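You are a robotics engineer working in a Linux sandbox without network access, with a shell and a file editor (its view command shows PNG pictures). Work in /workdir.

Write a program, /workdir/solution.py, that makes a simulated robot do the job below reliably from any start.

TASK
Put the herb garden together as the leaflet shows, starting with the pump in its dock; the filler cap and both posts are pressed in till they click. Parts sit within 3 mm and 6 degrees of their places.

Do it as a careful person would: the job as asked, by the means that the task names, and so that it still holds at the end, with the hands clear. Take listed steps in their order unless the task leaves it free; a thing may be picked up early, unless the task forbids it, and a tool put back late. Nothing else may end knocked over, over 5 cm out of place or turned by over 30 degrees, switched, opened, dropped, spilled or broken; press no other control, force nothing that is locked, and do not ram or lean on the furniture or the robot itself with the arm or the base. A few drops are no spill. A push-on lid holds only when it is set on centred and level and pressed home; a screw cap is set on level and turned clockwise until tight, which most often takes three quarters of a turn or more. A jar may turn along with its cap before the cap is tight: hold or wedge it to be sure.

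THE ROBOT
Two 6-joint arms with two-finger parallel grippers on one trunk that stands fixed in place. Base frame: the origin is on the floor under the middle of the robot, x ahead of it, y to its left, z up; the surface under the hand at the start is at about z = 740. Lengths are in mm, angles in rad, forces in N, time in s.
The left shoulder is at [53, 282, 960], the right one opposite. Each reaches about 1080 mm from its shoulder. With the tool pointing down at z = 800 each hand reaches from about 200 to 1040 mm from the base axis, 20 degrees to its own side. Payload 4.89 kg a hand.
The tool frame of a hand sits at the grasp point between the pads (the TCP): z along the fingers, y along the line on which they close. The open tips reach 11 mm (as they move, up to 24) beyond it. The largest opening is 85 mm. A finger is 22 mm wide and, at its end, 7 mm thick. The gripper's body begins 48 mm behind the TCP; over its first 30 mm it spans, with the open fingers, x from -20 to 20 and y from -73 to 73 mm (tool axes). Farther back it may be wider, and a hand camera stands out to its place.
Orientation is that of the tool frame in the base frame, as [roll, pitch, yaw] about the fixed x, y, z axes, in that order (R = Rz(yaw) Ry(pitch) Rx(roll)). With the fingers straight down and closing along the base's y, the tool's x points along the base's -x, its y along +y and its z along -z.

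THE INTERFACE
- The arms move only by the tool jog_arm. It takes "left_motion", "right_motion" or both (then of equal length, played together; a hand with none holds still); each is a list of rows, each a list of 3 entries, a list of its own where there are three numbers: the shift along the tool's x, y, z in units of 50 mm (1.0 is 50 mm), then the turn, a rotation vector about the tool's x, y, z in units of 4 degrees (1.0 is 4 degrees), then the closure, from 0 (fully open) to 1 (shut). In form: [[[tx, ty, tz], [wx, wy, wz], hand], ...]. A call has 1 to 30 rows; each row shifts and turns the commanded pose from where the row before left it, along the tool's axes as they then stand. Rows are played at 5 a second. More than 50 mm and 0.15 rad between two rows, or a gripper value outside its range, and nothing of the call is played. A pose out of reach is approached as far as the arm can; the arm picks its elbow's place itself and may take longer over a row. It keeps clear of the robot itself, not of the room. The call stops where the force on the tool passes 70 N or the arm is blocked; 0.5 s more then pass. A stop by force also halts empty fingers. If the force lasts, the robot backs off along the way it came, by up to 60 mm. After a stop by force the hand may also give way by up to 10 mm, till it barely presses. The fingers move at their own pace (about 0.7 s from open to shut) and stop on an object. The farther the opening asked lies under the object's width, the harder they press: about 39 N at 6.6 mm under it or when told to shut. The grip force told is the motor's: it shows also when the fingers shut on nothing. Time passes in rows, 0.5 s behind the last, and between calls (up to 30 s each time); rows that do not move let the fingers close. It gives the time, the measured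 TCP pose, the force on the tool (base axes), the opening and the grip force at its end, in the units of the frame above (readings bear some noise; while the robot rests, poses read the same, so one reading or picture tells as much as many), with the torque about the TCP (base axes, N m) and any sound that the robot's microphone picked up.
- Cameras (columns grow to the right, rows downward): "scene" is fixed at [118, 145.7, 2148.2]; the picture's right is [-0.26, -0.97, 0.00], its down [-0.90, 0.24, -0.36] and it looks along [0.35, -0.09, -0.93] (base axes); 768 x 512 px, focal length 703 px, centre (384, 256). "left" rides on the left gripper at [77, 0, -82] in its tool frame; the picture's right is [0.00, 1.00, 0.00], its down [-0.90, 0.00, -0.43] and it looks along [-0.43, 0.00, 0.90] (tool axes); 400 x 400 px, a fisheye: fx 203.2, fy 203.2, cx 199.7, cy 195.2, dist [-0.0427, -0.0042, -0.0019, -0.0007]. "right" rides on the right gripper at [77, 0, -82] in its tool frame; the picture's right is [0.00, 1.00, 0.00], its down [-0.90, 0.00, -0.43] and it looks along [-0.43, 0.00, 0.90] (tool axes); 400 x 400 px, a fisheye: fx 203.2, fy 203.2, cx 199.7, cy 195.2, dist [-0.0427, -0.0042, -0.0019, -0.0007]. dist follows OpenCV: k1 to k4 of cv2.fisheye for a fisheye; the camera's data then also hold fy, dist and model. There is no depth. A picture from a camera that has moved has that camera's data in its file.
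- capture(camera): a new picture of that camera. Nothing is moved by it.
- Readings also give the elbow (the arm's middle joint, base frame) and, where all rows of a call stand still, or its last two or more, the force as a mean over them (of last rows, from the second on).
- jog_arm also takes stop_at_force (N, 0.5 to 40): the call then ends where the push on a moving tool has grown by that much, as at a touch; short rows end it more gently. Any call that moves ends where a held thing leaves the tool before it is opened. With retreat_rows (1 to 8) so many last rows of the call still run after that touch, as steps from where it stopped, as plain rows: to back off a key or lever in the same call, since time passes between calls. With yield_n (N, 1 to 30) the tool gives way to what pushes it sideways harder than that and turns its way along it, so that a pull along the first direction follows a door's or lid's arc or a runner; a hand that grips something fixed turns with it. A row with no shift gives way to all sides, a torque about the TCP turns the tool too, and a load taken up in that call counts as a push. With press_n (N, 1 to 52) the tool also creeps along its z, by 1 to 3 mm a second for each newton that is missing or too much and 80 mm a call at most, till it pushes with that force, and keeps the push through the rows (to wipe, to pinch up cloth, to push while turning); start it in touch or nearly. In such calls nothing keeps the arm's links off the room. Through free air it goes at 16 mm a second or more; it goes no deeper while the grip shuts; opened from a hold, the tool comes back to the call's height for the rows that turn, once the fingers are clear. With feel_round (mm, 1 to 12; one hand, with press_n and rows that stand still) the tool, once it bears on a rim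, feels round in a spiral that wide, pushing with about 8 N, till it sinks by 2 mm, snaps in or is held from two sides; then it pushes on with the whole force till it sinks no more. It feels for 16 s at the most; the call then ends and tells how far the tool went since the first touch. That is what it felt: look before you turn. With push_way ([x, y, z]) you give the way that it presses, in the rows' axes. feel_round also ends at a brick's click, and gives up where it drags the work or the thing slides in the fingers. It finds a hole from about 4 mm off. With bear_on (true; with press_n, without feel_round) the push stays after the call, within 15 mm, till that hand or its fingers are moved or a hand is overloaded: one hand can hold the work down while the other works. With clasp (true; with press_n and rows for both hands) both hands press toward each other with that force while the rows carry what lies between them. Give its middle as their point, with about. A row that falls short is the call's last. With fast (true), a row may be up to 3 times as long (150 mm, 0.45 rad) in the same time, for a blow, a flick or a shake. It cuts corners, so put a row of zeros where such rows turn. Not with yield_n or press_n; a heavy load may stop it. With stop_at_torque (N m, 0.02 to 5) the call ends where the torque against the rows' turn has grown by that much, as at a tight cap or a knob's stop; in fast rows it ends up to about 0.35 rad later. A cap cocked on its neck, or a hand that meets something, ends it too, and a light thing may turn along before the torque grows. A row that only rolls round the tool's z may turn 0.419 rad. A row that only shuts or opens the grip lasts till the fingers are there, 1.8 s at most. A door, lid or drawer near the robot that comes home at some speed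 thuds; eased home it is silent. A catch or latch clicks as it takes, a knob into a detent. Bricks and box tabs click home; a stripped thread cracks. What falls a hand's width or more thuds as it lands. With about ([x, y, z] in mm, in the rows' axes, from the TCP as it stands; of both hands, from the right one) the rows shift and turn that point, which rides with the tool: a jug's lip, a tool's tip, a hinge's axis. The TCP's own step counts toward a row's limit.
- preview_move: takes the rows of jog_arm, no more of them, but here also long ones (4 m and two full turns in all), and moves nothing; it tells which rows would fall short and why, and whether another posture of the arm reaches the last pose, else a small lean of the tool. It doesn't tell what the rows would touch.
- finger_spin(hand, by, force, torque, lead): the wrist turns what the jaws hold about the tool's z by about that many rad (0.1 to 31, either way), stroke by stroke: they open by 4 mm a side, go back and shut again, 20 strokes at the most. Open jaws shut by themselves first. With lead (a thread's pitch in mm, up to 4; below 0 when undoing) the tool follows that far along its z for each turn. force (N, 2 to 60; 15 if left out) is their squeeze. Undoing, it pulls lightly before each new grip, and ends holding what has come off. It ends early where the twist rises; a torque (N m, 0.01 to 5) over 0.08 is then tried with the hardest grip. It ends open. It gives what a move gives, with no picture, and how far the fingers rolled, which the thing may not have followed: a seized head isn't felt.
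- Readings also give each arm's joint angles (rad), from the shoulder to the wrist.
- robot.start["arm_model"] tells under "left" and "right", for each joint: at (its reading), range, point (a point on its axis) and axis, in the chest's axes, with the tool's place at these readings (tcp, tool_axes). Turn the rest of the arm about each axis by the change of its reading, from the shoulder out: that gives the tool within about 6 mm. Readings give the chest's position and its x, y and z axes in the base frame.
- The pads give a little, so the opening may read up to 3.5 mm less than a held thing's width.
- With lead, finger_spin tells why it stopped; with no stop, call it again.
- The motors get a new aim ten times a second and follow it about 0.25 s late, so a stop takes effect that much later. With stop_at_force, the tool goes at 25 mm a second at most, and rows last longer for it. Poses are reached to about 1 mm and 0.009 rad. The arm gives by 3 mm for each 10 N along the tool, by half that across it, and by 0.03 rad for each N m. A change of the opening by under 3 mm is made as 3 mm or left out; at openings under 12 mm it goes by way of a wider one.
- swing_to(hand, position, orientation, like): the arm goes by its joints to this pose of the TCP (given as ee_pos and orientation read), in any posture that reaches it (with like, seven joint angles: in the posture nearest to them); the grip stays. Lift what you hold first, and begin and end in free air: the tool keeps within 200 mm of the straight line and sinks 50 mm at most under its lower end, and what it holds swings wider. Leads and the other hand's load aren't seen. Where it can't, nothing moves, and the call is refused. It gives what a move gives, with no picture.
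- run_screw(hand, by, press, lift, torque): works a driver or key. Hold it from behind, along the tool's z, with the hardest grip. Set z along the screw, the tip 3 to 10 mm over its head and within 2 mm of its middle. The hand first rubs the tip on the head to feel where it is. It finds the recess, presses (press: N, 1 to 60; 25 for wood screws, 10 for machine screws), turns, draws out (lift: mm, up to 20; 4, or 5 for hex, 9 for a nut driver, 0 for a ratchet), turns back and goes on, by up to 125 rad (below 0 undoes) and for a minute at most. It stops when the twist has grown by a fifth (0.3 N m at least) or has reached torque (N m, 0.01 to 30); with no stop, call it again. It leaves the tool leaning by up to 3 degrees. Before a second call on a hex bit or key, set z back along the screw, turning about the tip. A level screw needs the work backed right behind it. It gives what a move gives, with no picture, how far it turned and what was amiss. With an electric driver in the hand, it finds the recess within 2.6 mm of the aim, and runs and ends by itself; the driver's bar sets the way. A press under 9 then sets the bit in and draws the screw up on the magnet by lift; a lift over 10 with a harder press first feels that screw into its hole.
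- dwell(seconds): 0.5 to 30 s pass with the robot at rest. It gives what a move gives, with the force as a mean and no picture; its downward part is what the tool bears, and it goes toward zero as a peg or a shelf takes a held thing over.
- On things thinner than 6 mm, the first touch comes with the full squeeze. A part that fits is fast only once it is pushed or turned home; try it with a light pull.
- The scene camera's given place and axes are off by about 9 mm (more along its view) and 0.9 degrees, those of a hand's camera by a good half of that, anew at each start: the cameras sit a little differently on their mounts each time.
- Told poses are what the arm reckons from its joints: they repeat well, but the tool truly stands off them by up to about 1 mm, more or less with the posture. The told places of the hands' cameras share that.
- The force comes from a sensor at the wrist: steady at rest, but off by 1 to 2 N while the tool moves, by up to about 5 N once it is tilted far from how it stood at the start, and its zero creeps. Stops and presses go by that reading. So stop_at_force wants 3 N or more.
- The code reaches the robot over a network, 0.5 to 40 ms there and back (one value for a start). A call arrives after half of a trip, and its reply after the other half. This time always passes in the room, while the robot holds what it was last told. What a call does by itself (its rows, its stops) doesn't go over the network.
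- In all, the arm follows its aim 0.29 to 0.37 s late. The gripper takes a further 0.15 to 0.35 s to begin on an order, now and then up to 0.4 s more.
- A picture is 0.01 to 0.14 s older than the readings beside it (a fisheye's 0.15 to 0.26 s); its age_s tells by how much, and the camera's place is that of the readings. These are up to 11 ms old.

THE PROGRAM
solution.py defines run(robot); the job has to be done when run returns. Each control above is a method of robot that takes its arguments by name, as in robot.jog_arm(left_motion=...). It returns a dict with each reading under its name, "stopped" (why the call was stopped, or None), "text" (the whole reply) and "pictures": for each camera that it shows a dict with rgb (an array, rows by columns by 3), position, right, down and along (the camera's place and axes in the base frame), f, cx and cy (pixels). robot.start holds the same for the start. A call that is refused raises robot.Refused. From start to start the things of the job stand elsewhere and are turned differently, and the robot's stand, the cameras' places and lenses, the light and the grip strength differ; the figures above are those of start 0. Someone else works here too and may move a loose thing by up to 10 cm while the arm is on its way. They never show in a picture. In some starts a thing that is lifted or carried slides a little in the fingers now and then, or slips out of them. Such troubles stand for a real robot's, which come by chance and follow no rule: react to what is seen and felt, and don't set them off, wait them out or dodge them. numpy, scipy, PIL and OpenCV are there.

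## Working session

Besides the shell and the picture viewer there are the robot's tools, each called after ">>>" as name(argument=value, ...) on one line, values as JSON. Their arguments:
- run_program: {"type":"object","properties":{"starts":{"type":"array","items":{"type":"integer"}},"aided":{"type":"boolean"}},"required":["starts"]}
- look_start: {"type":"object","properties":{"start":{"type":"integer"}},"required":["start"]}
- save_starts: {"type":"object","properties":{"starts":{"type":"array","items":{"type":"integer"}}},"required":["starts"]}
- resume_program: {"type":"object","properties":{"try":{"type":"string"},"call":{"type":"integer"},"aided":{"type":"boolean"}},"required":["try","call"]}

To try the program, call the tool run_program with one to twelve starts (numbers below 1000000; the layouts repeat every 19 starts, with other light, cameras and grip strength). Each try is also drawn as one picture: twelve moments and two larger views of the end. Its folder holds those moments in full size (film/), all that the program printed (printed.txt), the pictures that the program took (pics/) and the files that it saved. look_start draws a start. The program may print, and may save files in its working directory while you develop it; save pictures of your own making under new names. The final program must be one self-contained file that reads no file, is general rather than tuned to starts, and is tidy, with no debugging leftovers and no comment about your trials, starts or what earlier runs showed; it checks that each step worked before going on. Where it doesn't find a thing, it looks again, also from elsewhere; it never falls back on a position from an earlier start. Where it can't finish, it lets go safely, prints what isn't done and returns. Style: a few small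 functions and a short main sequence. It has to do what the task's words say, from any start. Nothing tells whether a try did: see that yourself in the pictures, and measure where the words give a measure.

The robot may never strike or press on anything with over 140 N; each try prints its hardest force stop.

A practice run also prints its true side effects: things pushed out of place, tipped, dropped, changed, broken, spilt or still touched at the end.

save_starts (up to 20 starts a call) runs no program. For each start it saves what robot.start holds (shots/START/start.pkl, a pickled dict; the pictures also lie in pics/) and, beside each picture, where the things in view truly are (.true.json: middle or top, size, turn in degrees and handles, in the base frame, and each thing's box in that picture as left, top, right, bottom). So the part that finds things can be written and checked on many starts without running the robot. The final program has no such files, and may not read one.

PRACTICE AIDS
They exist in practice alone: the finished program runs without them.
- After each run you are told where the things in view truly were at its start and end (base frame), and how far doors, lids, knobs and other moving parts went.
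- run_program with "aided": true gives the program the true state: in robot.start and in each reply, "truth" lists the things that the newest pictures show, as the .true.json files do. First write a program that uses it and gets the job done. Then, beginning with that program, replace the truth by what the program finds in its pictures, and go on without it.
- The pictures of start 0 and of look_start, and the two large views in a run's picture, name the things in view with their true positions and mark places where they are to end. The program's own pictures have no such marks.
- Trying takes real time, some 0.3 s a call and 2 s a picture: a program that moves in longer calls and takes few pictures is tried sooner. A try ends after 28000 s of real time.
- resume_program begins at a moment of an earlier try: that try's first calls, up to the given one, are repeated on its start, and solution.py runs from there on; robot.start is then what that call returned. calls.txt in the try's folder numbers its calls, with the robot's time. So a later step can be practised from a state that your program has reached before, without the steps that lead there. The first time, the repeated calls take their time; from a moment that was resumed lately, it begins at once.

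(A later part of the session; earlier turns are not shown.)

```bash
cd /workdir && cat src/c_hand.py src/d_kit.py
```

```text
# ---------------------------------------------------------------- the hands

def tip(opening):
    """How far the finger tips reach beyond the TCP."""
    return np.sqrt(57.15 ** 2 - (opening / 2 - 5.4) ** 2) - 32.85


def gripper(opening):
    """Balls (centre and radius, in the tool's frame) that fill the fingers and the palm."""
    side, end = opening / 2, tip(opening)
    pads = [(x, side + 4, end - back, 4) for x in (-7, 0, 7) for back in (4, 12, 22, 33)]
    links = [(side + 7, end - 14), (side + 12, end - 27), (side + 17, end - 39), (side + 23, end - 51),
             (side + 7, end - 45), (side / 2 + 10, end / 2 - 61), (side / 2 + 40, end - 67)]
    palm = [(x, y, -82, 20) for x in (-19, 19) for y in (8, 26)]
    balls = np.array(pads + [(x, y, z, 8) for x in (-6, 6) for y, z in links] + palm)
    return np.vstack([balls, balls * (1, -1, 1, 1)])


class Hand:
    """One arm with its gripper and camera."""

    def __init__(self, robot, side):
        self.robot, self.side, self.out = robot, side, 1 if side == 'left' else -1
        self.read(robot.start)
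        self.aim, self.opening = self.pose, 85
        self.held, self.hold, self.span = None, None, 0  # the thing in the fingers, its pose in the tool's frame, its width
        self.clicked = False
        self.rest = frame(370, 400 * self.out, 1080) @ DOWN
        picture = robot.start['pictures'][side]
        camera = frame(*picture['position'])
        camera[:3, :3] = Rotation.from_matrix(np.c_[picture['right'], picture['down'], picture['along']]).as_matrix()
        self.mount, self.gains = inv(self.pose) @ camera, np.ones(3)

    def read(self, reply):
        roll, pitch, yaw = np.degrees(reply[self.side + '_orientation'])
        self.pose = frame(*reply[self.side + '_ee_pos'], yaw, pitch, roll)
        self.width, self.force = reply[self.side + '_grip_width'], np.array(reply[self.side + '_force'])
        self.reply = reply

    def play(self, poses, **options):
        """Runs through the poses, one a row, and tells whether the call was stopped."""
        rows = []
        for last, pose in zip([self.aim, *poses], poses):
            step = inv(last) @ pose
            turn = Rotation.from_matrix(step[:3, :3]).as_rotvec(degrees=True)
            rows.append([list(step[:3, 3] / 50), list(turn / 4), 1 - self.opening / 85])
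        try:
            self.read(self.robot.jog_arm(**{self.side + '_motion': rows}, **options))
        except self.robot.Refused as refusal:
            raise Trouble(f'the {self.side} arm refused to move: {refusal}') from refusal
        stopped, lag = self.reply['stopped'], numbers(inv(poses[-1]) @ self.pose)
        self.aim = poses[-1] @ frame(*lag * (1 if stopped or norm(lag) > 3 else 0.3))
        self.clicked |= 'snap' in str(self.reply.get('heard'))
        if self.held and ('left the tool' in str(stopped) or self.width < self.span - 7):
            thing, self.held = self.held, None
            thing.lost = self.pose @ self.hold
            raise Trouble(f'the {thing.kind.name} slipped out of the fingers')
        return stopped

    def posture(self, poses):
        """For tool poses: balls that fill the arm, the reach to spare, the arm's bearing and the wrist's twist."""
        shoulder, along = np.array([60, 420 * self.out, 960]), poses[:, :3, 2]
        wrist = poses[:, :3, 3] - 242 * along - shoulder
        bearing = np.arctan2(wrist[:, 1], wrist[:, 0]) + self.out * np.arcsin(134 / norm(wrist[:, :2], axis=1).clip(134))
        across = np.c_[-np.sin(bearing), np.cos(bearing), 0 * bearing]
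        link = unit(np.cross(along, across))
        joint = wrist - 100 * link + 134 * self.out * across
        span = norm(joint, axis=1, keepdims=True)
        ahead = (span ** 2 + 425 ** 2 - 392 ** 2) / (2 * span)
        elbow = unit(joint) * ahead + np.cross(unit(joint), across) * np.sqrt((425 ** 2 - ahead ** 2).clip(0))
        centres = [wrist + 130 * along, wrist + 65 * along, wrist, wrist - 100 * link, *np.linspace(joint, elbow, 6)]
        twist = np.arctan2(-(link * poses[:, :3, 1]).sum(1), -(link * poses[:, :3, 0]).sum(1))
        spare = np.minimum(817 - span[:, 0], norm(wrist[:, :2], axis=1) - 270)
        return np.stack(centres, 1) + shoulder, spare, np.degrees(bearing), np.degrees(twist)

    def angles(self, pose):
        """A tool pose as numbers, with the yaw counted within the wrist's travel."""
        values = numbers(pose @ DOWN)
        _, _, bearing, twist = self.posture(pose[None])
        values[3] += 360 * np.round((bearing[0] + twist[0] - values[3]) / 360)
        return values

    def path(self, stops, step):
        """Poses at even steps from the present aim through the stops."""
        corners, poses = [self.angles(pose) for pose in [self.aim, *stops]], []
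        for a, b in zip(corners, corners[1:]):
            count = int(np.ceil(max(norm(b[:3] - a[:3]) / step, abs(b[3:] - a[3:]).sum() / 7.5)))
            poses += list(frame(*np.linspace(a, b, count + 1).T) @ DOWN)[1:]
        return poses or [stops[-1]]

    def move(self, *stops):
        """Goes through the stops and comes to rest at the last."""
        for way in (stops, stops[-1:], stops[-1:]):
            poses = self.path(way, 25 if self.held else 40) + [stops[-1]] * 2
            for first in range(0, len(poses), 30):
                rows = poses[first:first + 30]
                if self.play(rows) or gap(self.pose, rows[-1]) > 20:
                    raise Trouble(f'the {self.side} arm did not get through: {self.reply["stopped"]}')
            if gap(self.pose, stops[-1]) < 4:
                return
        raise Trouble(f'the {self.side} arm fell short')

    def creep(self, target, step, force):
        """Goes slowly toward the target and tells whether it touched something on the way."""
        poses = self.path([target], max(step, gap(self.aim, target) / 27))
        return bool(self.play(poses + [target] * 2, stop_at_force=force))

    def grip(self, opening):
        self.opening = min(opening, 85)
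        self.play([self.aim])

    def look(self):
        return View(self, self.robot.capture(camera=self.side)['pictures'][self.side])

# ---------------------------------------------------------------- the kit

TABLE, TRAY = 740, 744
ANY_TURN, HALF_TURN = np.arange(0, 360, 10), np.array([0, 180])
ANY_WAY = UPRIGHT, LYING, INVERTED = frame(pitch=[0, 90, 180])


@dataclass(eq=False)
class Grip:
    """Where a part can be held."""
    tips: float                 # the height of the finger tips on it or, between its ends, how far they stay from its axis
    width: float                # between the fingers
    yaws: tuple = (0,)          # besides the turns that leave the part as it was
    y: float = 0
    ends: bool = False          # whether it is held by its two ends
    doubt: float = 0            # the cost of its being less sure than others


@dataclass(eq=False)
class Kind:
    """A kind of part, described in a frame at the middle of its foot."""
    name: str
    shape: np.ndarray           # what the cameras look for
    bodies: list                # what the hands keep clear of: x, y, half length, half width, height, corner radius
    grip: Grip = None
    turns: np.ndarray = None    # the turns that leave the part as it was
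    entry: float = 0            # how deep it goes into its seat
    play: float = 0             # a touch up to this far above the seat means that it went in
    push: float = 0             # the force, in N, with which it is pushed home
    clicks: bool = False
    righting: list = ()         # other grips, for when it has fallen over or stands in a tight place
    rests: list = (UPRIGHT,)    # how it can be put down on the table, the best way first
    holders: list = ()          # where parts may stand in it

    @property
    def round(self):
        return self.turns is ANY_TURN

    @property
    def colour(self):
        return self.shape[0, 9]

    @property
    def height(self):
        return max(body[4] for body in self.bodies)

    @property
    def size(self):
        return abs(self.shape[:, :2]).max()


@dataclass(eq=False)
class Step:
    """A step of the leaflet: a part goes into its seat on the base."""
    kind: Kind
    base: Kind
    place: np.ndarray   # of the mate, in the base's frame
    mate: np.ndarray    # the shape that takes the part
    height: float       # of the seated part's foot in the mate's frame
    looks: Kind = None  # the part as it shows in its seat

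    def __post_init__(self):
        self.looks = self.looks or self.kind


@dataclass(eq=False)
class Thing:
    kind: Kind
    pose: np.ndarray
    step: Step = None           # the step that it has done
    lost: np.ndarray = None     # while its pose is not known: where to look for it
    examined: bool = False      # whether it has just been seen closely from all sides
    stuck: int = 0              # how often there was no way to take it
    tried: list = field(default_factory=list)  # the tool poses in which it was to be taken

    @property
    def fallen(self):
        return bool(self.pose[2, 2] < 0.7)

    @property
    def points(self):
        """Points on what shows of it."""
        return carry(self.pose, (self.step.looks if self.step else self.kind).shape[:, :3])

    def opening(self, grip):
        """The opening of fingers that are clear of it."""
        return 10 + max(grip.width, 2 * self.kind.size * (self.fallen and self.kind.round))


def round_body(radius, height, x=0, y=0):
    return x, y, radius, radius, height, radius


def walls(length, width, height, x=0, y=0):
    return [body for side in (-1, 1) for body in ((x, y + side * (width / 2 - 1.5), length / 2, 1.5, height, 0),
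                                                  (x + side * (length / 2 - 1.5), y, 1.5, width / 2, height, 0))]


def tray(places, radius, height):
    bodies = [(0, 0, 170, 140, 4, 0), *walls(340, 280, 11)] + [round_body(radius, height, *place) for place in places]
    return Kind('tray', block(BLUE, 340, 280, 0, 11), bodies, holders=[frame(*place, TRAY - TABLE) for place in places])


def bore(radius, top):
    return turned(GREEN, (top - 2.5, radius), (top, radius), hole=True)


CELLS = [(x, 22) for x in (-84, -28, 28, 84)]
SOCKETS = [(-134, 22), (134, 22)]
FLOAT_HOLE, FILLER_HOLE, DOCK = (-100, -36), (100, -36), (127, 13)
HOLES = [(cell, 19.3) for cell in CELLS] + [(FLOAT_HOLE, 7.1), (FILLER_HOLE, 12.8)]
PLATE = block(GREEN, 309.6, 132, 9.5, 12)
DOCK_RIM = np.vstack([block(BLUE, 47, 36.3, 7, 16), block(BLUE, 42.5, 32, 7, 16, hole=True)])
COLLAR = turned(BLACK, (36.5, 22.7), (37.5, 22.7), (45.2, 18.5))
TUBE = turned(PALE, *((z, 8) for z in np.linspace(0, 152, 7)), screen=(162, 5))
TANK_FLOOR = np.c_[np.transpose(combinations(np.linspace(-145, 95, 25), np.linspace(-58, 58, 12))), [7] * 300]
PINS = np.vstack([turned(BLACK, (164, 4), (178, 4), at=(x, 0)) for x, _ in SOCKETS])

ROOM = Kind('table and freezer', None, [(0, 0, 600, 600, TABLE, 0), (855, 190, 300, 410, 1640, 0)])
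LEAFLET = Kind('leaflet', block(WHITE, 421, 2, 0, 300, at=(0, 1)), [(0, 50, 213, 51, 305, 0)])
PARKED = Kind('resting arm', None, [(0, 0, 110, 110, 450, 110)])
TRAYS = {'left': tray([(x, 107) for x in (10, 75, 135)], 12, 32), 'right': tray([(x, 0) for x in (-120, -40, 40, 120)], 15, 12)}
TANK = Kind('tank', np.vstack([block(WHITE, 310, 131.4, 0, 67), block(BLACK, 36, 47, 7, 16, at=DOCK)]),
            [(0, 0, 155, 66, 7, 0), *walls(37, 48, 16, *DOCK), *walls(310, 132, 67)])
PUMP = Kind('pump', np.vstack([block(BLACK, 40, 30, 0, 38)] + 3 * [turned(BLUE, (38, 5), (50, 5))]),
            [(0, 0, 20, 15, 38, 0), round_body(5, 50)], Grip(26, 40, [90]), HALF_TURN, entry=10, play=5.5,
            righting=[Grip(14, 40, [90]), Grip(26, 40, [90]), Grip(14, 30), Grip(26, 30),
                      Grip(39.2, 10, range(0, 180, 15), doubt=50), Grip(7.5, 38, range(0, 180, 10), ends=True, doubt=15)],
            rests=[UPRIGHT, LYING, LYING @ frame(yaw=90)])
DECK = Kind('deck', np.vstack([PLATE] + [turned(GREEN, (9.5, r), (12, r), at=at, hole=True) for at, r in HOLES]),
            [(0, 0, 155, 66, 12, 0), (0, -26, 30, 6, 32, 0)] + [round_body(12.5, 30, *at) for at in SOCKETS],
            Grip(16, 12, (0, 180), y=-26), np.array([0]), entry=9, play=3.5)
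BASKET = Kind('basket', np.vstack([COLLAR, turned(BLACK, (47.3, 15.5), (47.4, 15.5), screen=(47.2, 1000)),
                                   turned(BLACK, (0, 13), (33, 17.5), screen=(37, 22.7))]),
              [round_body(21, 37), round_body(19, 47.5)], Grip(39, 38), ANY_TURN,
              entry=35, play=15, righting=[Grip(39, 38), Grip(-8, 47.5, ends=True)], rests=ANY_WAY)
PELLET = Kind('pellet', turned(BROWN, (0, 9.3), (51, 13.8)), [round_body(13.5, 54)],
              Grip(44, 27), ANY_TURN, entry=45, play=20, righting=[Grip(24, 27), Grip(-5, 54, ends=True)], rests=ANY_WAY)
DOME = Kind('dome', turned(PALE, (0, 22.7), (25.6, 22.7), (30.2, 19.3), (35, 9)), [round_body(23, 35)],
            Grip(10, 45), ANY_TURN, entry=20, play=12, push=5, righting=[Grip(10, 45), Grip(-8, 35, ends=True)], rests=ANY_WAY)
CAP = Kind('filler cap', np.vstack([turned(BLUE, (7, 17), (9.5, 17), screen=(25, 9)), turned(BLUE, (9.5, 9), (25, 9))]),
           [round_body(17, 9.5), round_body(9, 25)], Grip(13, 18), ANY_TURN,
           entry=7, play=5, push=35, clicks=True, righting=[Grip(11, 18), Grip(-5, 25, ends=True)], rests=ANY_WAY)
FLOAT = Kind('float stick', np.vstack([turned(WHITE, (0, 6.5), (44, 6.5), screen=(48, 11.5)),
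                                       turned(WHITE, (46, 11), (50, 11), screen=(75, 8))]
                                      + 3 * [turned(RED, (50, 7), (81, 7), screen=(48, 11))]),
             [round_body(11, 50), round_body(7, 81)], Grip(60, 14), ANY_TURN,
             entry=46, play=20, righting=[Grip(55, 14), Grip(18, 13)], rests=[LYING])
POST = Kind('post', np.vstack([TUBE[TUBE[:, 2] > 0], turned(BLACK, (152, 4.5), (166, 4.5), screen=(150, 8))]),
            [round_body(8, 166)], Grip(125, 16), ANY_TURN,
            entry=18, play=12, push=35, clicks=True, righting=[Grip(tips, 16) for tips in (20, 45, 70, 95, 120)], rests=[LYING])
BAR = Kind('light bar', np.vstack([block(WHITE, 304, 40, 0, 16), block(GREEN, 200, 14, 15.9, 16)]
                                  + [turned(WHITE, (15, 5.4), (16, 5.4), at=(x, 0), hole=True) for x, _ in SOCKETS]),
           [(0, 0, 152, 20, 16, 0)], Grip(4, 40), HALF_TURN, entry=14, play=4.5)

LOOSE_PARTS = {'left': {PUMP: 1, CAP: 1, FLOAT: 1, POST: 2, BAR: 1}, 'right': {BASKET: 4, PELLET: 4, DOME: 4}}

STEPS = [Step(PUMP, TANK, frame(*DOCK, 0, 90), DOCK_RIM, 7), Step(DECK, TANK, frame(), TANK.shape, 60)]
STEPS += [Step(BASKET, DECK, frame(*cell), bore(19.3, 12), -23) for cell in CELLS]
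STEPS += [Step(PELLET, DECK, frame(*cell, -23), BASKET.shape, 3, replace(PELLET, shape=turned(WARM, (45, 13.3), (51, 13.8))))
          for cell in CELLS]
STEPS += [Step(DOME, DECK, frame(*cell, -23), COLLAR, 38.3) for cell in CELLS]
STEPS += [Step(CAP, DECK, frame(*FILLER_HOLE), bore(12.8, 12), 5), Step(FLOAT, DECK, frame(*FLOAT_HOLE), bore(7.1, 12), -33.5)]
STEPS += [Step(POST, DECK, frame(*socket), bore(8.35, 29.4), 12) for socket in SOCKETS[::-1]]
STEPS += [Step(BAR, DECK, frame(0, 22), PINS, 164)]
```

```bash
cd /workdir && cat src/e_plan.py src/e_search.py
```

```text
# ---------------------------------------------------------------- planning

BLOCKED = 1000  # the cost from which a pose can't be taken


def outside(a, b):
    """The distance from a corner region, given the distances beyond its two sides; inside it is negative."""
    return np.sqrt(np.maximum(a, 0) ** 2 + np.maximum(b, 0) ** 2) + np.minimum(np.maximum(a, b), 0)


def beside(points, body):
    """How far the points, seen from above, lie outside the body."""
    x, y, length, width, _, corner = body
    return outside(abs(points[..., 0] - x) - (length - corner), abs(points[..., 1] - y) - (width - corner)) - corner


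def clearances(things, centres, radii=0):
    """For each set of balls, the least distance to each of the things."""
    result, flat = [], centres.reshape(-1, 3).T.astype(np.float32)
    for thing in things:
        into = inv(thing.pose).astype(np.float32)
        local = (into[:3, :3] @ flat + into[:3, 3:]).T
        distances = [outside(beside(local, body), abs(local[:, 2] - body[4] / 2) - body[4] / 2) for body in thing.kind.bodies]
        result.append((np.min(distances, 0).reshape(centres.shape[:-1]) - radii).min(-1))
    return np.stack(result, -1)


def risk(hand, poses, opening, things, comfort=4, load=np.zeros((0, 3)), travel=162):
    """How tight these tool poses are, in room, in reach and in the wrist's travel."""
    arm, spare, _, twist = hand.posture(poses)
    balls = np.vstack([gripper(opening), (83, 0, -95, 30), np.c_[load, np.zeros(len(load))]])
    centres = np.concatenate([carry(poses, balls[:, :3]), arm], 1)
    other = Thing(PARKED, frame(*hand.rest[:3, 3] * (1, -1, 1) - 20 * UP))
    room = clearances([*things, other], centres, np.r_[balls[:, 3], 45, 45, [58] * 8])
    cost = 20 * np.exp(-room.clip(0) / comfort).sum(1) + 20 * np.exp(-spare.clip(0) / 20) + (twist / 110) ** 2
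    excess = np.max([1 - room.min(1), 4 - spare, abs(twist) - travel], 0)
    return cost + (excess > 0) * BLOCKED * (1 + excess / 10)


def lean(tools):
    return angle(tools[..., :3, 2], -UP)


def overhead(poses, kind):
    """The poses straight above these from which a hand travels with such a part."""
    return raised(poses, np.maximum(kind.entry + 30, 880 - poses[..., 2, 3]))


def withdrawn(poses, by):
    """The poses that far up along the way that leads out from between the fingers."""
    way = by * unit(UP - poses[..., 2:3, 1] * poses[..., :3, 1])
    return frame(*way.T) @ poses


def work_risk(hand, poses, thing, opening, things):
    """The risk of gripping or releasing the thing at these tool poses and of rising from there."""
    above = risk(hand, overhead(poses, thing.kind), opening, things)
    if thing.fallen:
        above = np.maximum(above, risk(hand, withdrawn(poses, 45), opening, things))
    return risk(hand, poses, opening, things + [thing]) + above + lean(poses) / 5


@cache
def grasps(kind, grip):
    """Tool poses in the part's frame that have this grip on it; those of a row differ by one of the part's turns."""
    if grip.ends:
        yaw, roll = combinations(grip.yaws, (90, -90))
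        poses = frame(0, 0, grip.width / 2, yaw, 0, roll) @ frame(z=grip.tips + 11)
    else:
        righting = grip is not kind.grip
        yaw, pitch = combinations(grip.yaws, range(-170, 181, 10) if righting else range(-60, 61, 10))
        cos, sin = np.cos(np.radians(pitch)), np.sin(np.radians(pitch))
        corner = 11 * (abs(cos) + abs(sin))
        outward = righting * np.sign(sin.round(2)) * (corner + 2.5 - min(kind.grip.width, 32) / 2).clip(0)
        height = np.where(cos > -0.1, grip.tips + corner, 0.68 * kind.height - corner)
        poses = frame(0, grip.y, height, yaw) @ frame(outward, pitch=pitch)
    return frame(yaw=kind.turns) @ (poses @ DOWN @ frame(z=11 - tip(grip.width)))[:, None]


def release(hand, kind, grip, hold, goal, others):
    """The best tool pose in which a part, held like this, is at the goal."""
    tools, placed = goal @ frame(yaw=kind.turns) @ inv(hold), Thing(kind, goal)
    return tools[work_risk(hand, tools, placed, placed.opening(grip), others).argmin()]


class Site:
    """A part at some pose, with the cost of each grasp of each hand there."""

    def __init__(self, hands, thing, grips, others):
        self.kind, self.pose, self.costs = thing.kind, thing.pose, {}
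        for grip in grips:
            tools, usual = thing.pose @ grasps(thing.kind, grip), grip is thing.kind.grip
            steep = (lean(tools) < 70) & (not (usual and thing.fallen))
            repeats = sum(10 * np.exp(-2 * norm(tools[..., :3, :3] - tool[:3, :3], axis=(2, 3))) for tool in thing.tried)
            for hand in hands:
                costs = np.full(steep.shape, float(BLOCKED))
                if steep.any():
                    costs[steep] = work_risk(hand, tools[steep], thing, thing.opening(grip), others)
                self.costs[hand, grip] = costs + repeats + grip.doubt + 5 * (not usual)
        self.least = min(costs.min() for costs in self.costs.values())


@dataclass
class Way:
    """How a thing is taken, and where it goes."""
    cost: float = BLOCKED
    hand: Hand = None
    grip: Grip = None
    grasp: np.ndarray = None  # the tool's pose in the thing's frame
    goal: np.ndarray = None


def plan(start, end):
    """The best way from one site to another; it has no hand where there is none."""
    best = Way()
    for (hand, grip), costs in start.costs.items():
        crossing = 12 * (hand.out * start.pose[1, 3] < hand.out * end.pose[1, 3] - 50)
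        totals = costs + end.costs[hand, grip].min(1, keepdims=True) + crossing
        if totals.min() < best.cost:
            best = Way(totals.min(), hand, grip, grasps(start.kind, grip).reshape(-1, 4, 4)[totals.argmin()], end.pose)
    return best


def journey(hands, thing, goal, spots, grips, others):
    """The first way of the easiest journey to the goal, which may lead by spots from the given groups."""
    start, end = (Site(hands, part, grips, others) for part in (thing, Thing(thing.kind, goal)))
    best, onward = plan(start, end), {end: 0}
    for number, group in enumerate(spots):
        if best.cost <= max(start.least, 90 if number else 50):
            break
        for spot in group:
            site = Site(hands, Thing(thing.kind, spot), grips, others)
            onward[site] = min(np.hypot(plan(site, later).cost, cost) for later, cost in onward.items())
            way = plan(start, site)
            best = min(best, replace(way, cost=np.hypot(way.cost, onward[site]) + 10), key=lambda way: way.cost)
    return best


def viewpoint(hand, spot, distance, side, like, things):
    """A tool pose, turned much like the given one, whose camera sees the spot from about that far and from that side."""
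    heading, slant = numbers(like @ DOWN)[3:5]
    yaw, pitch, aside, farther = combinations(range(-180, 180, 30), range(-40, 21, 10), (5, 15, 25, 35), (0, 20, 45, 80, 130))
    poses = frame(yaw=heading + yaw, pitch=pitch) @ DOWN
    cameras = poses @ hand.mount @ frame(roll=aside)
    poses[:, :3, 3] = spot - cameras[:, :3, 2] * (distance + farther[:, None]) - cameras[:, :3, 3]
    costs = 0.5 * angle(cameras[:, :3, 2], -side) + 0.1 * farther + 0.04 * abs(yaw) + 0.1 * abs(pitch - slant)
    for count in (150, len(poses)):
        best = np.argsort(costs)[:count]
        totals = costs[best] + risk(hand, poses[best], 85, things, 10)
        if totals.min() < costs[best].max():
            break
    if totals.min() >= BLOCKED:
        raise Trouble(f'the {hand.side} camera has no free view')
    return poses[best[totals.argmin()]]


def detour(pose, size):
    """A random pose about that much nearer to the robot and, as often as not, upright."""
    x, y, z, yaw, pitch, roll = numbers(pose @ DOWN)
    back, aside, turn = RANDOM.normal(size=3) * size
    tilt = RANDOM.random() < 0.5 or not size
    return frame(x - abs(back), y + 0.7 * aside, z, yaw + turn / 8, pitch * tilt, roll * tilt) @ DOWN


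def route(hand, target, things):
    """Two poses through which the hand and its load get to the target over whatever is in the way."""
    load = np.zeros((0, 3))
    if hand.held:
        points = hand.held.kind.shape[::8, :3]
        load = carry(hand.hold, np.vstack([points, points * (1, 1, 0)]))
    level, least, best = max(hand.aim[2, 3], target[2, 3]), np.inf, None
    trials = [(0, extra) for extra in (0, 25, 50, 75, 110, 150)] + [(size, RANDOM.uniform(0, 180)) for size in range(20, 300)]
    for size, extra in trials:
        if least < max(0.03 * extra, size / 2):
            break
        stops = [raised(detour(end, size), level + extra - end[2, 3]) for end in (hand.aim, target)]
        path = np.array([hand.aim] + hand.path(stops + [target], 15))
        risks = risk(hand, path, max(hand.width, hand.opening), things, 10, load, 178)
        cost = (risks.mean() + risks[3:-3].max(initial=0)) / 2 + 0.03 * (size + extra)
        if cost < least and risks.max() < max(BLOCKED, risks[0] + 50):
            least, best = cost, stops
    if best is None:
        raise Trouble(f'the {hand.side} hand has no free way')
    return best


def touch(hands, points, things):
    """The cost, hand and tool poses with which shut finger tips rest on each of the points in turn."""
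    yaw, pitch = combinations(range(0, 360, 15), range(-60, 61, 15))
    tools = frame(yaw=yaw, pitch=pitch) @ DOWN
    tools = tools @ frame(11 * np.clip(10 * tools[:, 2, 0], -1, 1), 0, -tip(0))
    poses = frame(*np.transpose(points))[:, None] @ tools
    costs = np.array([sum(risk(hand, stop, 0, things) for stop in [*poses, raised(poses[0], 40)]) + lean(tools) / 5 for hand in hands])
    which, best = np.unravel_index(costs.argmin(), costs.shape)
    return costs.min(), hands[which], poses[:, best]
# ---------------------------------------------------------------- searching

SEEN, SURE = 0.42, 0.6  # the matches from which a part counts as seen, and as seen beyond doubt


def slack(kind, shift, height=0, tilt=0):
    """How far each of a pose's numbers may be off for such a part."""
    yaw = 0 if kind.round else max(shift / 2, tilt)
    return np.array([shift, shift, height, yaw, tilt, tilt])


def score(shape, pose, views):
    return match(shape, pose[None], views)[0]


def middle(kind, pose):
    return (pose @ frame(z=kind.height / 2))[:3, 3]


def offset(kind, pose, goal):
    """How far the part is from the goal, at its farthest point."""
    points = kind.shape[:, :3] * ((0, 0, 1) if kind.round else 1)
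    return norm(carry(goal @ frame(yaw=kind.turns), points) - carry(pose, points), axis=-1).max(-1).min()


def apart(kind, pose, things):
    """Whether a part at this pose would stay out of the things."""
    core = carry(pose, np.linspace((0, 0, 0.3 * kind.height), (0, 0, 0.7 * kind.height), 5))
    return not things or clearances(things, core).min() > 0.4 * min(kind.size, kind.height / 2)


def search(kind, views, around, span, count=1, things=(), holders=()):
    """Up to count poses, within the span (x, y) of the given one or in the holders, at which such a part stands level."""
    step = 12 if kind.size > 100 else 5
    turn = np.degrees(step / kind.size)
    turns = [0] if kind.round else np.arange(-(30 // turn), 30 // turn + 1) * turn
    x, y, yaw = combinations(*(np.arange(-half, half + 1, step) for half in span), turns)
    seeds = peaks(kind.shape, frame(x, y) @ around @ frame(yaw=yaw), views, 0.7 * step + 1, 2 * count + 3, kind.size + 10)
    poses = [fit(kind.shape, climb(kind.shape, pose, views, slack(kind, step / 2)), views, slack(kind, 3, 3 * (kind.size < 100)))
             for pose in [*seeds, *holders]]
    found = []
    for pose in sorted(poses, key=lambda pose: -score(kind.shape, pose, views) - 0.15 * any(gap(pose, at) < 6 for at in holders)):
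        if score(kind.shape, pose, views) > SEEN and apart(kind, pose, [*things, *found]):
            found.append(Thing(kind, pose))
    return found[:count]


def resting(kind, poses, things):
    """The poses, raised or lowered till the part just touches what stands under it."""
    points = carry(poses, thinned(kind.shape, 60)[:, :3])
    points = np.concatenate([points, poses[:, None, :3, 3]], 1)
    corner = points.min((0, 1))
    cells = ((points - corner) / 3).round().astype(int)
    grid = corner + 3 * np.stack(np.indices((*cells.max((0, 1))[:2] + 1, 1)), -1)[:, :, 0]
    heights = np.full(grid.shape[:2], float(TABLE))
    for thing in things:
        for body in thing.kind.bodies if thing.pose[2, 2] > 0.98 else []:
            under = beside(carry(inv(thing.pose), grid), body) < 0
            heights[under] = heights[under].clip(thing.pose[2, 3] + body[4])
    return raised(poses, (heights[cells[..., 0], cells[..., 1]] - points[..., 2]).max(1))


def centred(kind, poses):
    """The poses of parts that have their middle at the given ones."""
    return poses @ frame(z=-kind.height / 2)


def scatter(kind, around, span, things, count):
    """Random poses in which a part that fell near the given one may have come to rest: standing, lying or leaning."""
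    x, y, yaw = RANDOM.normal(size=(3, count)) * np.array([[span], [span], [15 if kind.size > 100 else 180]])
    tilt = np.choose(RANDOM.integers(6, size=count), [0, 90, 90, 180, *RANDOM.random((2, count)) * [[90], [180]]])
    toward = RANDOM.choice(kind.turns if kind.round else [0, 90, 180, 270], count)
    poses = frame(*middle(kind, around)) @ frame(x, y, 0, numbers(around)[3] + yaw + toward, tilt) @ frame(yaw=-toward)
    poses = resting(kind, centred(kind, poses), things)
    return poses[poses[:, 2, 3] < TABLE + 250]


def turned_over(kind, pose):
    """Other poses about the same middle, in which the part may look much the same."""
    if not kind.round:
        return pose @ frame(yaw=range(0, 180, 30))
    swung = frame(yaw=range(45, 360, 45)) @ frame(0, 0, 0, *numbers(pose)[3:])
    return centred(kind, frame(*middle(kind, pose)) @ np.vstack([swung, ANY_WAY]))


def likeliest(found):
    return max(found, key=lambda entry: entry[0])


def refine(kind, pose, views):
    """The match and pose of a part that is roughly at the pose and may be tilted; it is taken as level if that fits as well."""
    pose = climb(kind.shape, pose, views, slack(kind, 5, 5, 500 / max(kind.size, kind.height / 2, 40)))
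    pose = fit(kind.shape, pose, views, slack(kind, 3, 3, 4))
    found = [(score(kind.shape, pose, views), pose)]
    if abs(pose[2, 2]) > 0.94:
        level = frame(*middle(kind, pose), numbers(pose)[3], roll=180 * (pose[2, 2] < 0))
        level = fit(kind.shape, centred(kind, level), views, slack(kind, 3, 3))
        found.append((score(kind.shape, level, views) + 0.06, level))
    return likeliest(found)


def hunt(kind, seeds, seats, views, things):
    """The match and pose of the likeliest part, from rough seeds and from seats that it may have fallen into."""
    def rated(poses):
        return [(value - 0.02 * np.clip(gap(pose, resting(kind, pose[None], things)[0]) - 2, 0, 8), pose)
                for value, pose in (refine(kind, pose, views) for pose in poses) if apart(kind, pose, things)]

    alike = [thing for thing in things if thing.kind.grip and thing.kind.size < 100 and thing.kind.colour == kind.colour]
    views = [view.without([thing.points for thing in alike]) for view in views]
    found = rated(peaks(kind.shape, seeds, views, 5, 20, 12))
    if found:
        found += rated(turned_over(kind, likeliest(found)[1]))
    found += [entry for looks, seat in seats for entry in [refine(looks, seat, views)] if offset(kind, entry[1], seat) < 16]
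    return likeliest([(0, None), *found])
```

```bash
cd /workdir && cat src/f_bench.py
```

```text
# ---------------------------------------------------------------- the work

PROBES = sorted(zip(*combinations(1.2 * np.arange(-3, 4), 1.2 * np.arange(-2, 3))), key=lambda p: np.hypot(0.8 * p[0], p[1]))[:17]


class Bench:
    """The hands and what they have seen of the work place."""

    def __init__(self, robot):
        self.robot = robot
        self.left, self.right = self.hands = Hand(robot, 'left'), Hand(robot, 'right')
        self.things, self.bases = [], {}
        self.before = None  # the fixed camera's picture from before the present step, once the work place is explored
        self.fresh = False  # whether nothing has been put in since the garden was last looked over

    def obstacles(self, *left_out):
        return [thing for thing in self.things if thing.lost is None and thing not in left_out]

    def open_steps(self):
        return [step for step in STEPS if not any(thing.step is step for thing in self.things)]

    def mate(self, step):
        return self.bases[step.base].pose @ step.place

    def seat(self, step):
        return raised(self.mate(step), step.height)

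    def park(self, hand):
        if gap(hand.aim, hand.rest) > 10:
            hand.move(*route(hand, hand.rest, self.obstacles()), hand.rest)

    def travel(self, hand, *stops):
        """Brings the other hand out of the way and this one through the stops."""
        self.park(self.left if hand is self.right else self.right)
        hand.move(*route(hand, stops[0], self.obstacles(hand.held)), *stops)

    def overview(self):
        """A picture of the fixed camera, with both hands out of the way."""
        for hand in self.hands:
            self.park(hand)
        return self.robot.capture(camera='scene')['pictures']['scene']

    def look_from(self, hand, x, y, z, yaw):
        """A view from this place, or from the nearest one toward the hand's rest that is free."""
        poses = frame(*np.linspace((x, y, z), hand.rest[:3, 3], 30).T, yaw) @ DOWN
        hand.opening = 85
        self.travel(hand, poses[np.argmin(risk(hand, poses, 85, self.obstacles(), 10).clip(12))])
        return hand.look()

    def look_at(self, hand, spot, distance, side=UP, like=DOWN):
        hand.opening = 85
        self.travel(hand, viewpoint(hand, spot, distance, side, like, self.obstacles()))
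        return hand.look()

    def look_around(self, spot, distance, screens=()):
        """Views of the spot from three sides, by the nearer hand, and steeper where the screens are in the way."""
        hand, views = self.left if spot[1] > self.bases[ROOM].pose[1, 3] else self.right, []
        for yaw in RANDOM.uniform(-30, 30) + np.array([60, 180, 300]):
            sides = frame(yaw=yaw, pitch=(28, 16, 4))[:, :3, 2]
            sights = spot + sides[:, None] * np.arange(25, 120, 4)[:, None]
            room = clearances(screens, sights).min(1) if screens else np.zeros(3)
            views.append(self.look_at(hand, spot, distance, sides[np.argmax(room.clip(None, 16) + (4, 2, 0))]))
        return views

    def locate(self, hand, kind, shape, pose, tool):
        """The pose of a shape that is expected at the given one, from a close view; None where it is not there."""
        size, points = abs(shape[:, :2]).max(), carry(pose, shape[:, :3])
        view = self.look_at(hand, np.r_[points.mean(0)[:2], points[:, 2].max()], max(125, 1.3 * size), like=tool)
        long_part = shape is kind.shape and size > 100
        found = fit(shape, pose, [view], slack(kind, 2, 2 * long_part, 1 * long_part))
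        return found if score(shape, found, [view]) > SEEN else None

    # ------------------------------------------------------------ taking stock

    def calibrate(self, hand, thing, height):
        """Finds how the camera really sits on the hand, from views of a large part."""
        spots = [(thing.pose @ frame(along))[:2, 3] for along in (60, 0, -60)]
        yaws, mount = (-100, 5, 100) if hand is self.left else (-90, 15, 110), hand.mount
        views = [self.look_from(hand, *spot, height, yaw) for spot, yaw in zip(spots, yaws)]
        views.append(self.look_from(hand, *spots[1], height + 100, -20 * hand.out))
        pose = fit(thing.kind.shape, thing.pose, views, slack(thing.kind, 8), (6, 6, 10, 0.6, 0.6, 0.6), (14, 9, 6, 4, 2.5, 1.5, 1.5))
        if score(thing.kind.shape, pose, views) < SEEN:
            hand.mount = mount
            raise Trouble(f'the {hand.side} camera does not see the {thing.kind.name} clearly')
        thing.pose = pose
        return views

    def survey(self, hand, x, y):
        """Finds the tray near this place and the parts on and about it."""
        height, wanted, views = 1010 if hand is self.left else 950, LOOSE_PARTS[hand.side], []
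        for spots in ([(-110, -30, 0), (0, -10, 60), (90, -30, -25)], [(110, 20, 20), (-20, 50, -60), (-170, 30, 30)]):
            views += [self.look_from(hand, x + dx, y + hand.out * dy, height, hand.out * yaw) for dx, dy, yaw in spots]
            trays, found = search(TRAYS[hand.side], views, frame(x, y, TABLE), (120, 120)), []
            holders = [tray.pose @ place for tray in trays for place in tray.kind.holders]
            for kind, count in wanted.items():
                found += search(kind, views, frame(x, y, TRAY), (260, 210), count, self.things + found, holders * kind.round)
            if trays and sum(score(thing.kind.shape, thing.pose, views) > SURE for thing in found) == sum(wanted.values()):
                break
        for thing in found:
            on_tray = all(beside(carry(inv(tray.pose), thing.pose[None, :3, 3]), tray.kind.bodies[0]) < 0 for tray in trays)
            thing.pose[2, 3] = TRAY if on_tray else TABLE
            thing.pose = fit(thing.kind.shape, thing.pose, views, slack(thing.kind, 3))
        for kind, count in wanted.items():
            missing = count - sum(thing.kind is kind for thing in found)
            found += [Thing(kind, frame(x, y, TRAY), lost=frame(x, y, TRAY)) for _ in range(missing)]
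        self.things += found + trays

    def explore(self):
        """Finds the tank and the deck, calibrates both cameras on them and surveys the trays."""
        self.right.move(self.right.rest)
        views = []
        for x, y in ((700, 150), (820, 250), (600, 50), (600, 350)):
            self.left.move(frame(x, y, 1060) @ DOWN)
            views.append(self.left.look())
            decks = search(DECK, views, frame(780, 250, TRAY), (220, 250))
            tanks = search(TANK, views, frame(820, 0, TABLE, -90), (220, 220))
            if decks and tanks:
                break
        else:
            raise Trouble('the tank or the deck was not found')
        behind = tanks[0].pose @ frame(0, 183, roll=-27.5)
        tank, deck, room, leaflet = self.things = [*tanks, *decks, Thing(ROOM, raised(tanks[0].pose, -TABLE)), Thing(LEAFLET, behind)]
        self.bases = {thing.kind: thing for thing in self.things}
        self.calibrate(self.left, deck, 870)
        tank.pose = fit(TANK.shape, tank.pose, views, slack(TANK, 8), reaches=(9, 6, 4, 2.5))
        room.pose = raised(tank.pose, -TABLE)
        self.left.gains = balance(views, carry(tank.pose, TANK_FLOOR))
        self.survey(self.left, *deck.pose[:2, 3] + (0, 140))
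        views = self.calibrate(self.right, tank, 890)
        self.right.gains = balance(views, carry(tank.pose, TANK_FLOOR))
        leaflet.pose = fit(LEAFLET.shape, climb(LEAFLET.shape, behind, views, np.array([35, 35, 0, 4, 2, 1])), views, slack(LEAFLET, 6, 0, 2))
        self.survey(self.right, *tank.pose[:2, 3] + (-20, -330))
        self.before = self.overview()

    def inspect(self):
        """Finds the garden anew and checks that the parts on top are still in their seats."""
        seated = [thing for thing in self.things if thing.step]
        base = self.bases[DECK if self.bases[DECK].step else TANK]
        outline = Kind(base.kind.name, PLATE if base.step else TANK.shape, base.kind.bodies)
        views = self.look_around(base.pose[:3, 3], 280)
        found = search(outline, views, base.pose, (120, 120))
        if not found:
            raise Trouble(f'the {base.kind.name} was not found')
        shift = found[0].pose @ inv(base.pose)
        for thing in [self.bases[TANK], *seated]:
            thing.pose = shift @ thing.pose
        for thing in seated:
            if thing.kind in (PUMP, DOME) and thing.step.base is base.kind:  # the other parts sit too deep to be knocked out
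                shape = thing.kind.shape
                pose = fit(shape, thing.pose, views, slack(thing.kind, 2))
                if gap(pose, thing.pose) > 4 or max(score(shape, pose, [view]) for view in views) < SEEN:
                    thing.step, thing.lost = None, thing.pose

    def examine(self, kind, pose, seats):
        """The match and pose of a part that seems to be at about this pose, from close views."""
        others = self.obstacles()
        self.things.append(Thing(kind, pose))
        try:
            views = self.look_around(middle(kind, pose), max(150, 1.4 * kind.size, kind.height), others)
        finally:
            self.things.pop()
        return hunt(kind, np.vstack([[pose], scatter(kind, pose, 6, others, 6000)]), seats, views, others)

    def leads(self, thing):
        """The poses near which a lost thing may be, by what has changed on the table."""
        spots = changes(self.before, self.overview(), TRAY + 30)
        x, y, _ = carry(inv(self.bases[ROOM].pose), spots).T
        shifts = (spots - middle(thing.kind, thing.lost))[(abs(x) < 620) & (abs(y) < 300)]
        return [frame(*shift) @ thing.lost for shift in sorted(shifts, key=norm)[:3]]

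    def find(self, thing):
        """Looks for a lost thing: where something has changed, about where it was lost and about where it last stood."""
        kind, others, best = thing.kind, self.obstacles(), (SEEN, None)
        seats = [(kind, thing.pose)] + [(step.looks, self.seat(step)) for step in self.open_steps() if step.kind is kind]
        searches = [(near, 50, 260) for near in [*self.leads(thing), thing.lost]] + [(thing.lost, 140, 400), (thing.pose, 140, 400)]
        for near, span, distance in searches:
            views = self.look_around(np.r_[middle(kind, near)[:2], TRAY + 30], distance)
            value, pose = hunt(kind, scatter(kind, near, span, others, 60000), seats, views, others)
            if value > 0.8 * SEEN:
                best = likeliest([best, self.examine(kind, pose, seats)])
            if best[0] > SURE:
                break
        if best[1] is None:
            raise Trouble(f'the {kind.name} was not found')
        thing.pose, thing.lost, thing.examined = best[1], None, True

    def take_stock(self):
        if self.before:
            self.inspect()
        else:
            self.explore()
        for thing in [thing for thing in self.things if thing.lost is not None]:
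            self.find(thing)
        self.fresh = True

    # ------------------------------------------------------------ handling

    def take(self, thing, way):
        """Grips the thing and lifts it."""
        kind, hand, grasp = thing.kind, way.hand, way.grasp
        pose = self.locate(hand, kind, kind.shape, thing.pose, thing.pose @ grasp)
        if pose is not None and gap(pose, thing.pose) < 6:
            thing.pose = pose
        elif not thing.examined:
            thing.lost = thing.pose
            raise Trouble(f'the {kind.name} is not where it was')
        tool = thing.pose @ grasp
        thing.tried.append(tool)
        hand.opening = opening = thing.opening(way.grip)
        above = withdrawn(tool, headroom(thing, tool, opening))
        self.travel(hand, raised(above, 20), above)
        thing.lost, thing.examined = thing.pose, False
        if hand.creep(tool, 4, 5) and gap(hand.pose, tool) > 3:
            raise Trouble(f'the fingers met something beside the {kind.name}')
        hand.grip(0)
        if not 0.7 * way.grip.width < hand.width < opening - 5:
            raise Trouble(f'the fingers did not get the {kind.name}')
        x, _, z, _, pitch, _ = numbers(inv(hand.pose) @ tool)
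        hand.held, hand.hold, hand.span = thing, frame(x, 0, z, pitch=pitch) @ inv(grasp), hand.width
        thing.lost = None
        hand.move(overhead(hand.aim, kind))

    def lower(self, hand, target, play):
        """Lowers what is held to the target; where it lands on a rim, tries again a little aside."""
        kind, heading = hand.held.kind, frame(yaw=numbers(target)[3])
        height = kind.entry + 8
        for x, y in PROBES:
            aim = frame(*(heading @ frame(x, y))[:3, 3]) @ target
            hand.move(raised(hand.aim, target[2, 3] + height - hand.aim[2, 3]), raised(aim, height))
            error = (aim @ hand.hold - hand.pose @ hand.hold)[:2, 3]
            hand.creep(frame(*error * (norm(error) > 0.5), -7) @ aim, 1.5, 9)
            height = hand.pose[2, 3] - target[2, 3]
            if height < play or hand.clicked:
                return
            height += min(kind.entry, 14) + 2
        raise Trouble(f'the {kind.name} does not go into its seat')

    def put(self, way, goal, into_seat):
        """Sets the held thing down at the goal and lets go; gives the tool's pose there."""
        hand = way.hand
        thing, kind = hand.held, hand.held.kind
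        target = release(hand, kind, way.grip, hand.hold, goal, self.obstacles(thing))
        self.travel(hand, overhead(target, kind), raised(target, kind.entry + 15))
        hand.clicked = False
        self.lower(hand, target, kind.play if into_seat else np.inf)
        if into_seat and kind.clicks and not hand.clicked:
            hand.creep(raised(hand.aim, -20), 1.5, 25)
        thing.pose, thing.tried, hand.held = target @ hand.hold, [], None
        hand.grip(thing.opening(way.grip))
        hand.move(raised(hand.aim, headroom(thing, hand.aim, hand.opening) + 15))
        return target

    def push_home(self, thing, goal):
        """Presses on the thing's top with the shut finger tips, and checks by touch that it is home."""
        kind = thing.kind
        top = np.r_[middle(kind, thing.pose)[:2], goal[2, 3] + kind.height]
        cost, hand, (target,) = touch(self.hands, [top], self.obstacles(thing))
        if cost < BLOCKED:
            hand.opening, hand.clicked = 0, False
            self.travel(hand, raised(target, 40), raised(target, 15))
            hand.creep(raised(target, -5 - kind.push / 2), 1, kind.push)
            home = hand.clicked or abs(hand.pose[2, 3] - target[2, 3]) < 3
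            hand.move(raised(target, 40))
        if cost >= BLOCKED or not home:
            thing.lost = thing.pose
            raise Trouble(f'the {kind.name} does not go home')

    def drags(self, thing):
        """Ways to drag the thing, or a flat part next to it, with the finger tips: the part, its new pose and the finger tips' way."""
        beside_it = [other for other in self.obstacles(thing) if other.kind is BAR and clearances([other], thing.points) < 25]
        for part in [thing] * (thing.fallen or not thing.kind.round) + beside_it:
            kind, others = part.kind, self.obstacles(part)
            points = carry(raised(part.pose, 4), kind.shape[:, :3])
            axis = part.pose[:3, 2 if part.fallen else 0]
            for turn, length in zip(*combinations(HALF_TURN if kind.round else range(0, 360, 45), (30, 60, 100))):
                shift = frame(yaw=turn)[:3, :3] @ unit(axis * (1, 1, 0)) * length
                room = clearances(others, points + np.linspace(0, shift, 8)[:, None])
                if (room >= room[0].clip(None, 1) - 1).all():
                    top = middle(kind, part.pose) + UP * (points[:, 2].max() - 4 - middle(kind, part.pose)[2]) * 0.8
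                    yield part, frame(*shift) @ part.pose, [top, top + shift]

    def free(self, thing):
        """Makes room about a thing that can't be gripped, and tells whether there was a way to."""
        least, best = BLOCKED, None
        for part, pose, points in self.drags(thing):
            cost, hand, tools = touch(self.hands, points, self.obstacles(part, thing))
            if cost < least:
                others = self.obstacles(part, thing) + [Thing(part.kind, pose)] * (part is not thing)
                moved = Thing(thing.kind, pose if part is thing else thing.pose)
                cost += Site(self.hands, moved, [thing.kind.grip, *thing.kind.righting], others).least + gap(pose, part.pose) / 5
                if cost < least:
                    least, best = cost, (part, pose, hand, tools)
        if best:
            part, pose, hand, (start, end) = best
            hand.opening = 0
            self.travel(hand, raised(start, 50), raised(start, 25))
            thing.lost, part.lost = thing.pose, pose
            if hand.creep(raised(start, -15), 1.5, 4):
                hand.play(hand.path([end @ inv(start) @ hand.aim], 4), press_n=4, push_way=list(-hand.aim[2, :3]))
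            hand.move(raised(hand.aim, 50))
        return bool(best)

    def spots(self, thing, rest):
        """Free places before the tank where the thing can rest like this."""
        kind, others = thing.kind, self.obstacles(thing)
        x, yaw = combinations((0, -70, 70), (0, 90, 180, 270) if abs(rest[2, 2]) < 0.5 else (0,) if kind.round else (0, 90))
        poses = resting(kind, centred(kind, self.bases[ROOM].pose @ frame(x, -150, TABLE, yaw) @ rest), [])
        return [pose for pose in poses
                if clearances(others, carry(raised(pose, 3), kind.shape[:, :3])).min() > 2 and offset(kind, thing.pose, pose) > 10]

    def next_way(self, thing, goal):
        """The way to the goal or to a free spot from which that is easier, by the usual grip if it will do."""
        kind, others = thing.kind, self.obstacles(thing)
        spots = [self.spots(thing, rest) for rest in kind.rests]
        way = journey(self.hands, thing, goal, spots[:1], [kind.grip], others)
        if way.cost > 120 and kind.righting:
            way = journey(self.hands, thing, goal, spots, [kind.grip, *kind.righting], others)
        if not way.hand:
            thing.stuck += 1
            if not self.free(thing):
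                thing.lost = thing.pose
            raise Trouble(f'no hand could bring the {kind.name} to its seat')
        return way

    def approach(self, thing, goal):
        """Sets the thing down on the way as often as it takes, and gives the last way, which leads to the goal."""
        for _ in range(5):
            way = self.next_way(thing, goal)
            if way.goal is goal:
                return way
            self.take(thing, way)
            self.put(way, way.goal, False)
            if way.grip is not thing.kind.grip:
                thing.lost = thing.pose
                self.find(thing)
        raise Trouble(f'the {thing.kind.name} could not be turned the right way')

    def bring(self, thing, step):
        """Brings the thing into the step's seat, and tells whether it clicked."""
        kind, goal = thing.kind, self.seat(step)
        way = self.approach(thing, goal)
        hand, tool = way.hand, release(way.hand, kind, way.grip, inv(way.grasp), goal, self.obstacles(thing))
        mate = self.locate(hand, kind, step.mate, self.mate(step), tool)
        if mate is not None:
            goal = raised(mate, step.height)
        elif not self.fresh:
            raise Trouble(f'the seat of the {kind.name} does not show')
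        self.take(thing, way)
        tool = self.put(way, goal, True)
        if not kind.push:
            pose = self.locate(hand, step.looks, step.looks.shape, thing.pose, tool)
            if pose is None or offset(kind, pose, goal) > 4:
                thing.lost = thing.pose
                raise Trouble(f'the {kind.name} does not sit right')
            thing.pose = pose
        return hand.clicked

    def install(self, step):
        """Does one step of the leaflet with the loose part that suits best."""
        kind, goal, self.before = step.kind, self.seat(step), self.overview()
        loose = [thing for thing in self.things if thing.kind is kind and not thing.step]
        thing = min(loose, key=lambda thing: (gap(thing.pose, goal) > 20, thing.stuck, thing.pose[2, 2] > 0.99, thing.pose[0, 3]))
        clicked = offset(kind, thing.pose, goal) > 4 and self.bring(thing, step)
        if kind.push and not clicked:
            self.push_home(thing, goal)
        thing.step, self.fresh = step, False
        if kind is DECK:
            thing.pose = frame(*numbers(thing.pose)[:2], goal[2, 3], numbers(thing.pose)[3])
            self.calibrate(self.right, thing, 900)

    def let_go(self, hand):
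        """Puts what the hand holds back where it came from, and gets the hand clear."""
        thing = hand.held
        if thing:
            with suppress(Trouble):
                hand.move(overhead(hand.aim, thing.kind))
                self.travel(hand, overhead(thing.tried[-1], thing.kind), raised(thing.tried[-1], thing.kind.entry + 15))
            with suppress(Trouble):
                hand.creep(raised(hand.aim, TABLE - hand.aim[2, 3]), 3, 8)
            thing.lost, hand.held = hand.pose @ hand.hold, None
        if gap(hand.aim, hand.rest) > 10:
            with suppress(Trouble):
                hand.grip(max(hand.opening, hand.width + 10))
                hand.move(raised(hand.aim, max(60, 900 - hand.aim[2, 3])))


def headroom(thing, tool, opening):
    """How far the tool has to rise for the finger tips to be clear above the thing."""
    top = carry(thing.pose, thing.kind.shape[:, :3] * (1, 1, thing.kind.height / thing.kind.shape[:, 2].max()))[:, 2].max()
    balls = gripper(opening)
    return top + 12 - (carry(tool, balls[:, :3])[:, 2] - balls[:, 3]).min()


def run(robot):
    bench, setbacks = Bench(robot), Counter()
    while setbacks[len(bench.open_steps())] < 8:
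        try:
            bench.take_stock()
            for step in bench.open_steps():
                bench.install(step)
            break
        except Trouble as trouble:
            print(f'Looking again, as {trouble}.')
            setbacks[len(bench.open_steps())] += 1
            for hand in bench.hands:
                bench.let_go(hand)
    for hand in bench.hands:
        with suppress(Trouble):
            bench.park(hand)
    for step in bench.open_steps():
        print(f'Not done: the {step.kind.name} is not in its place.')
```

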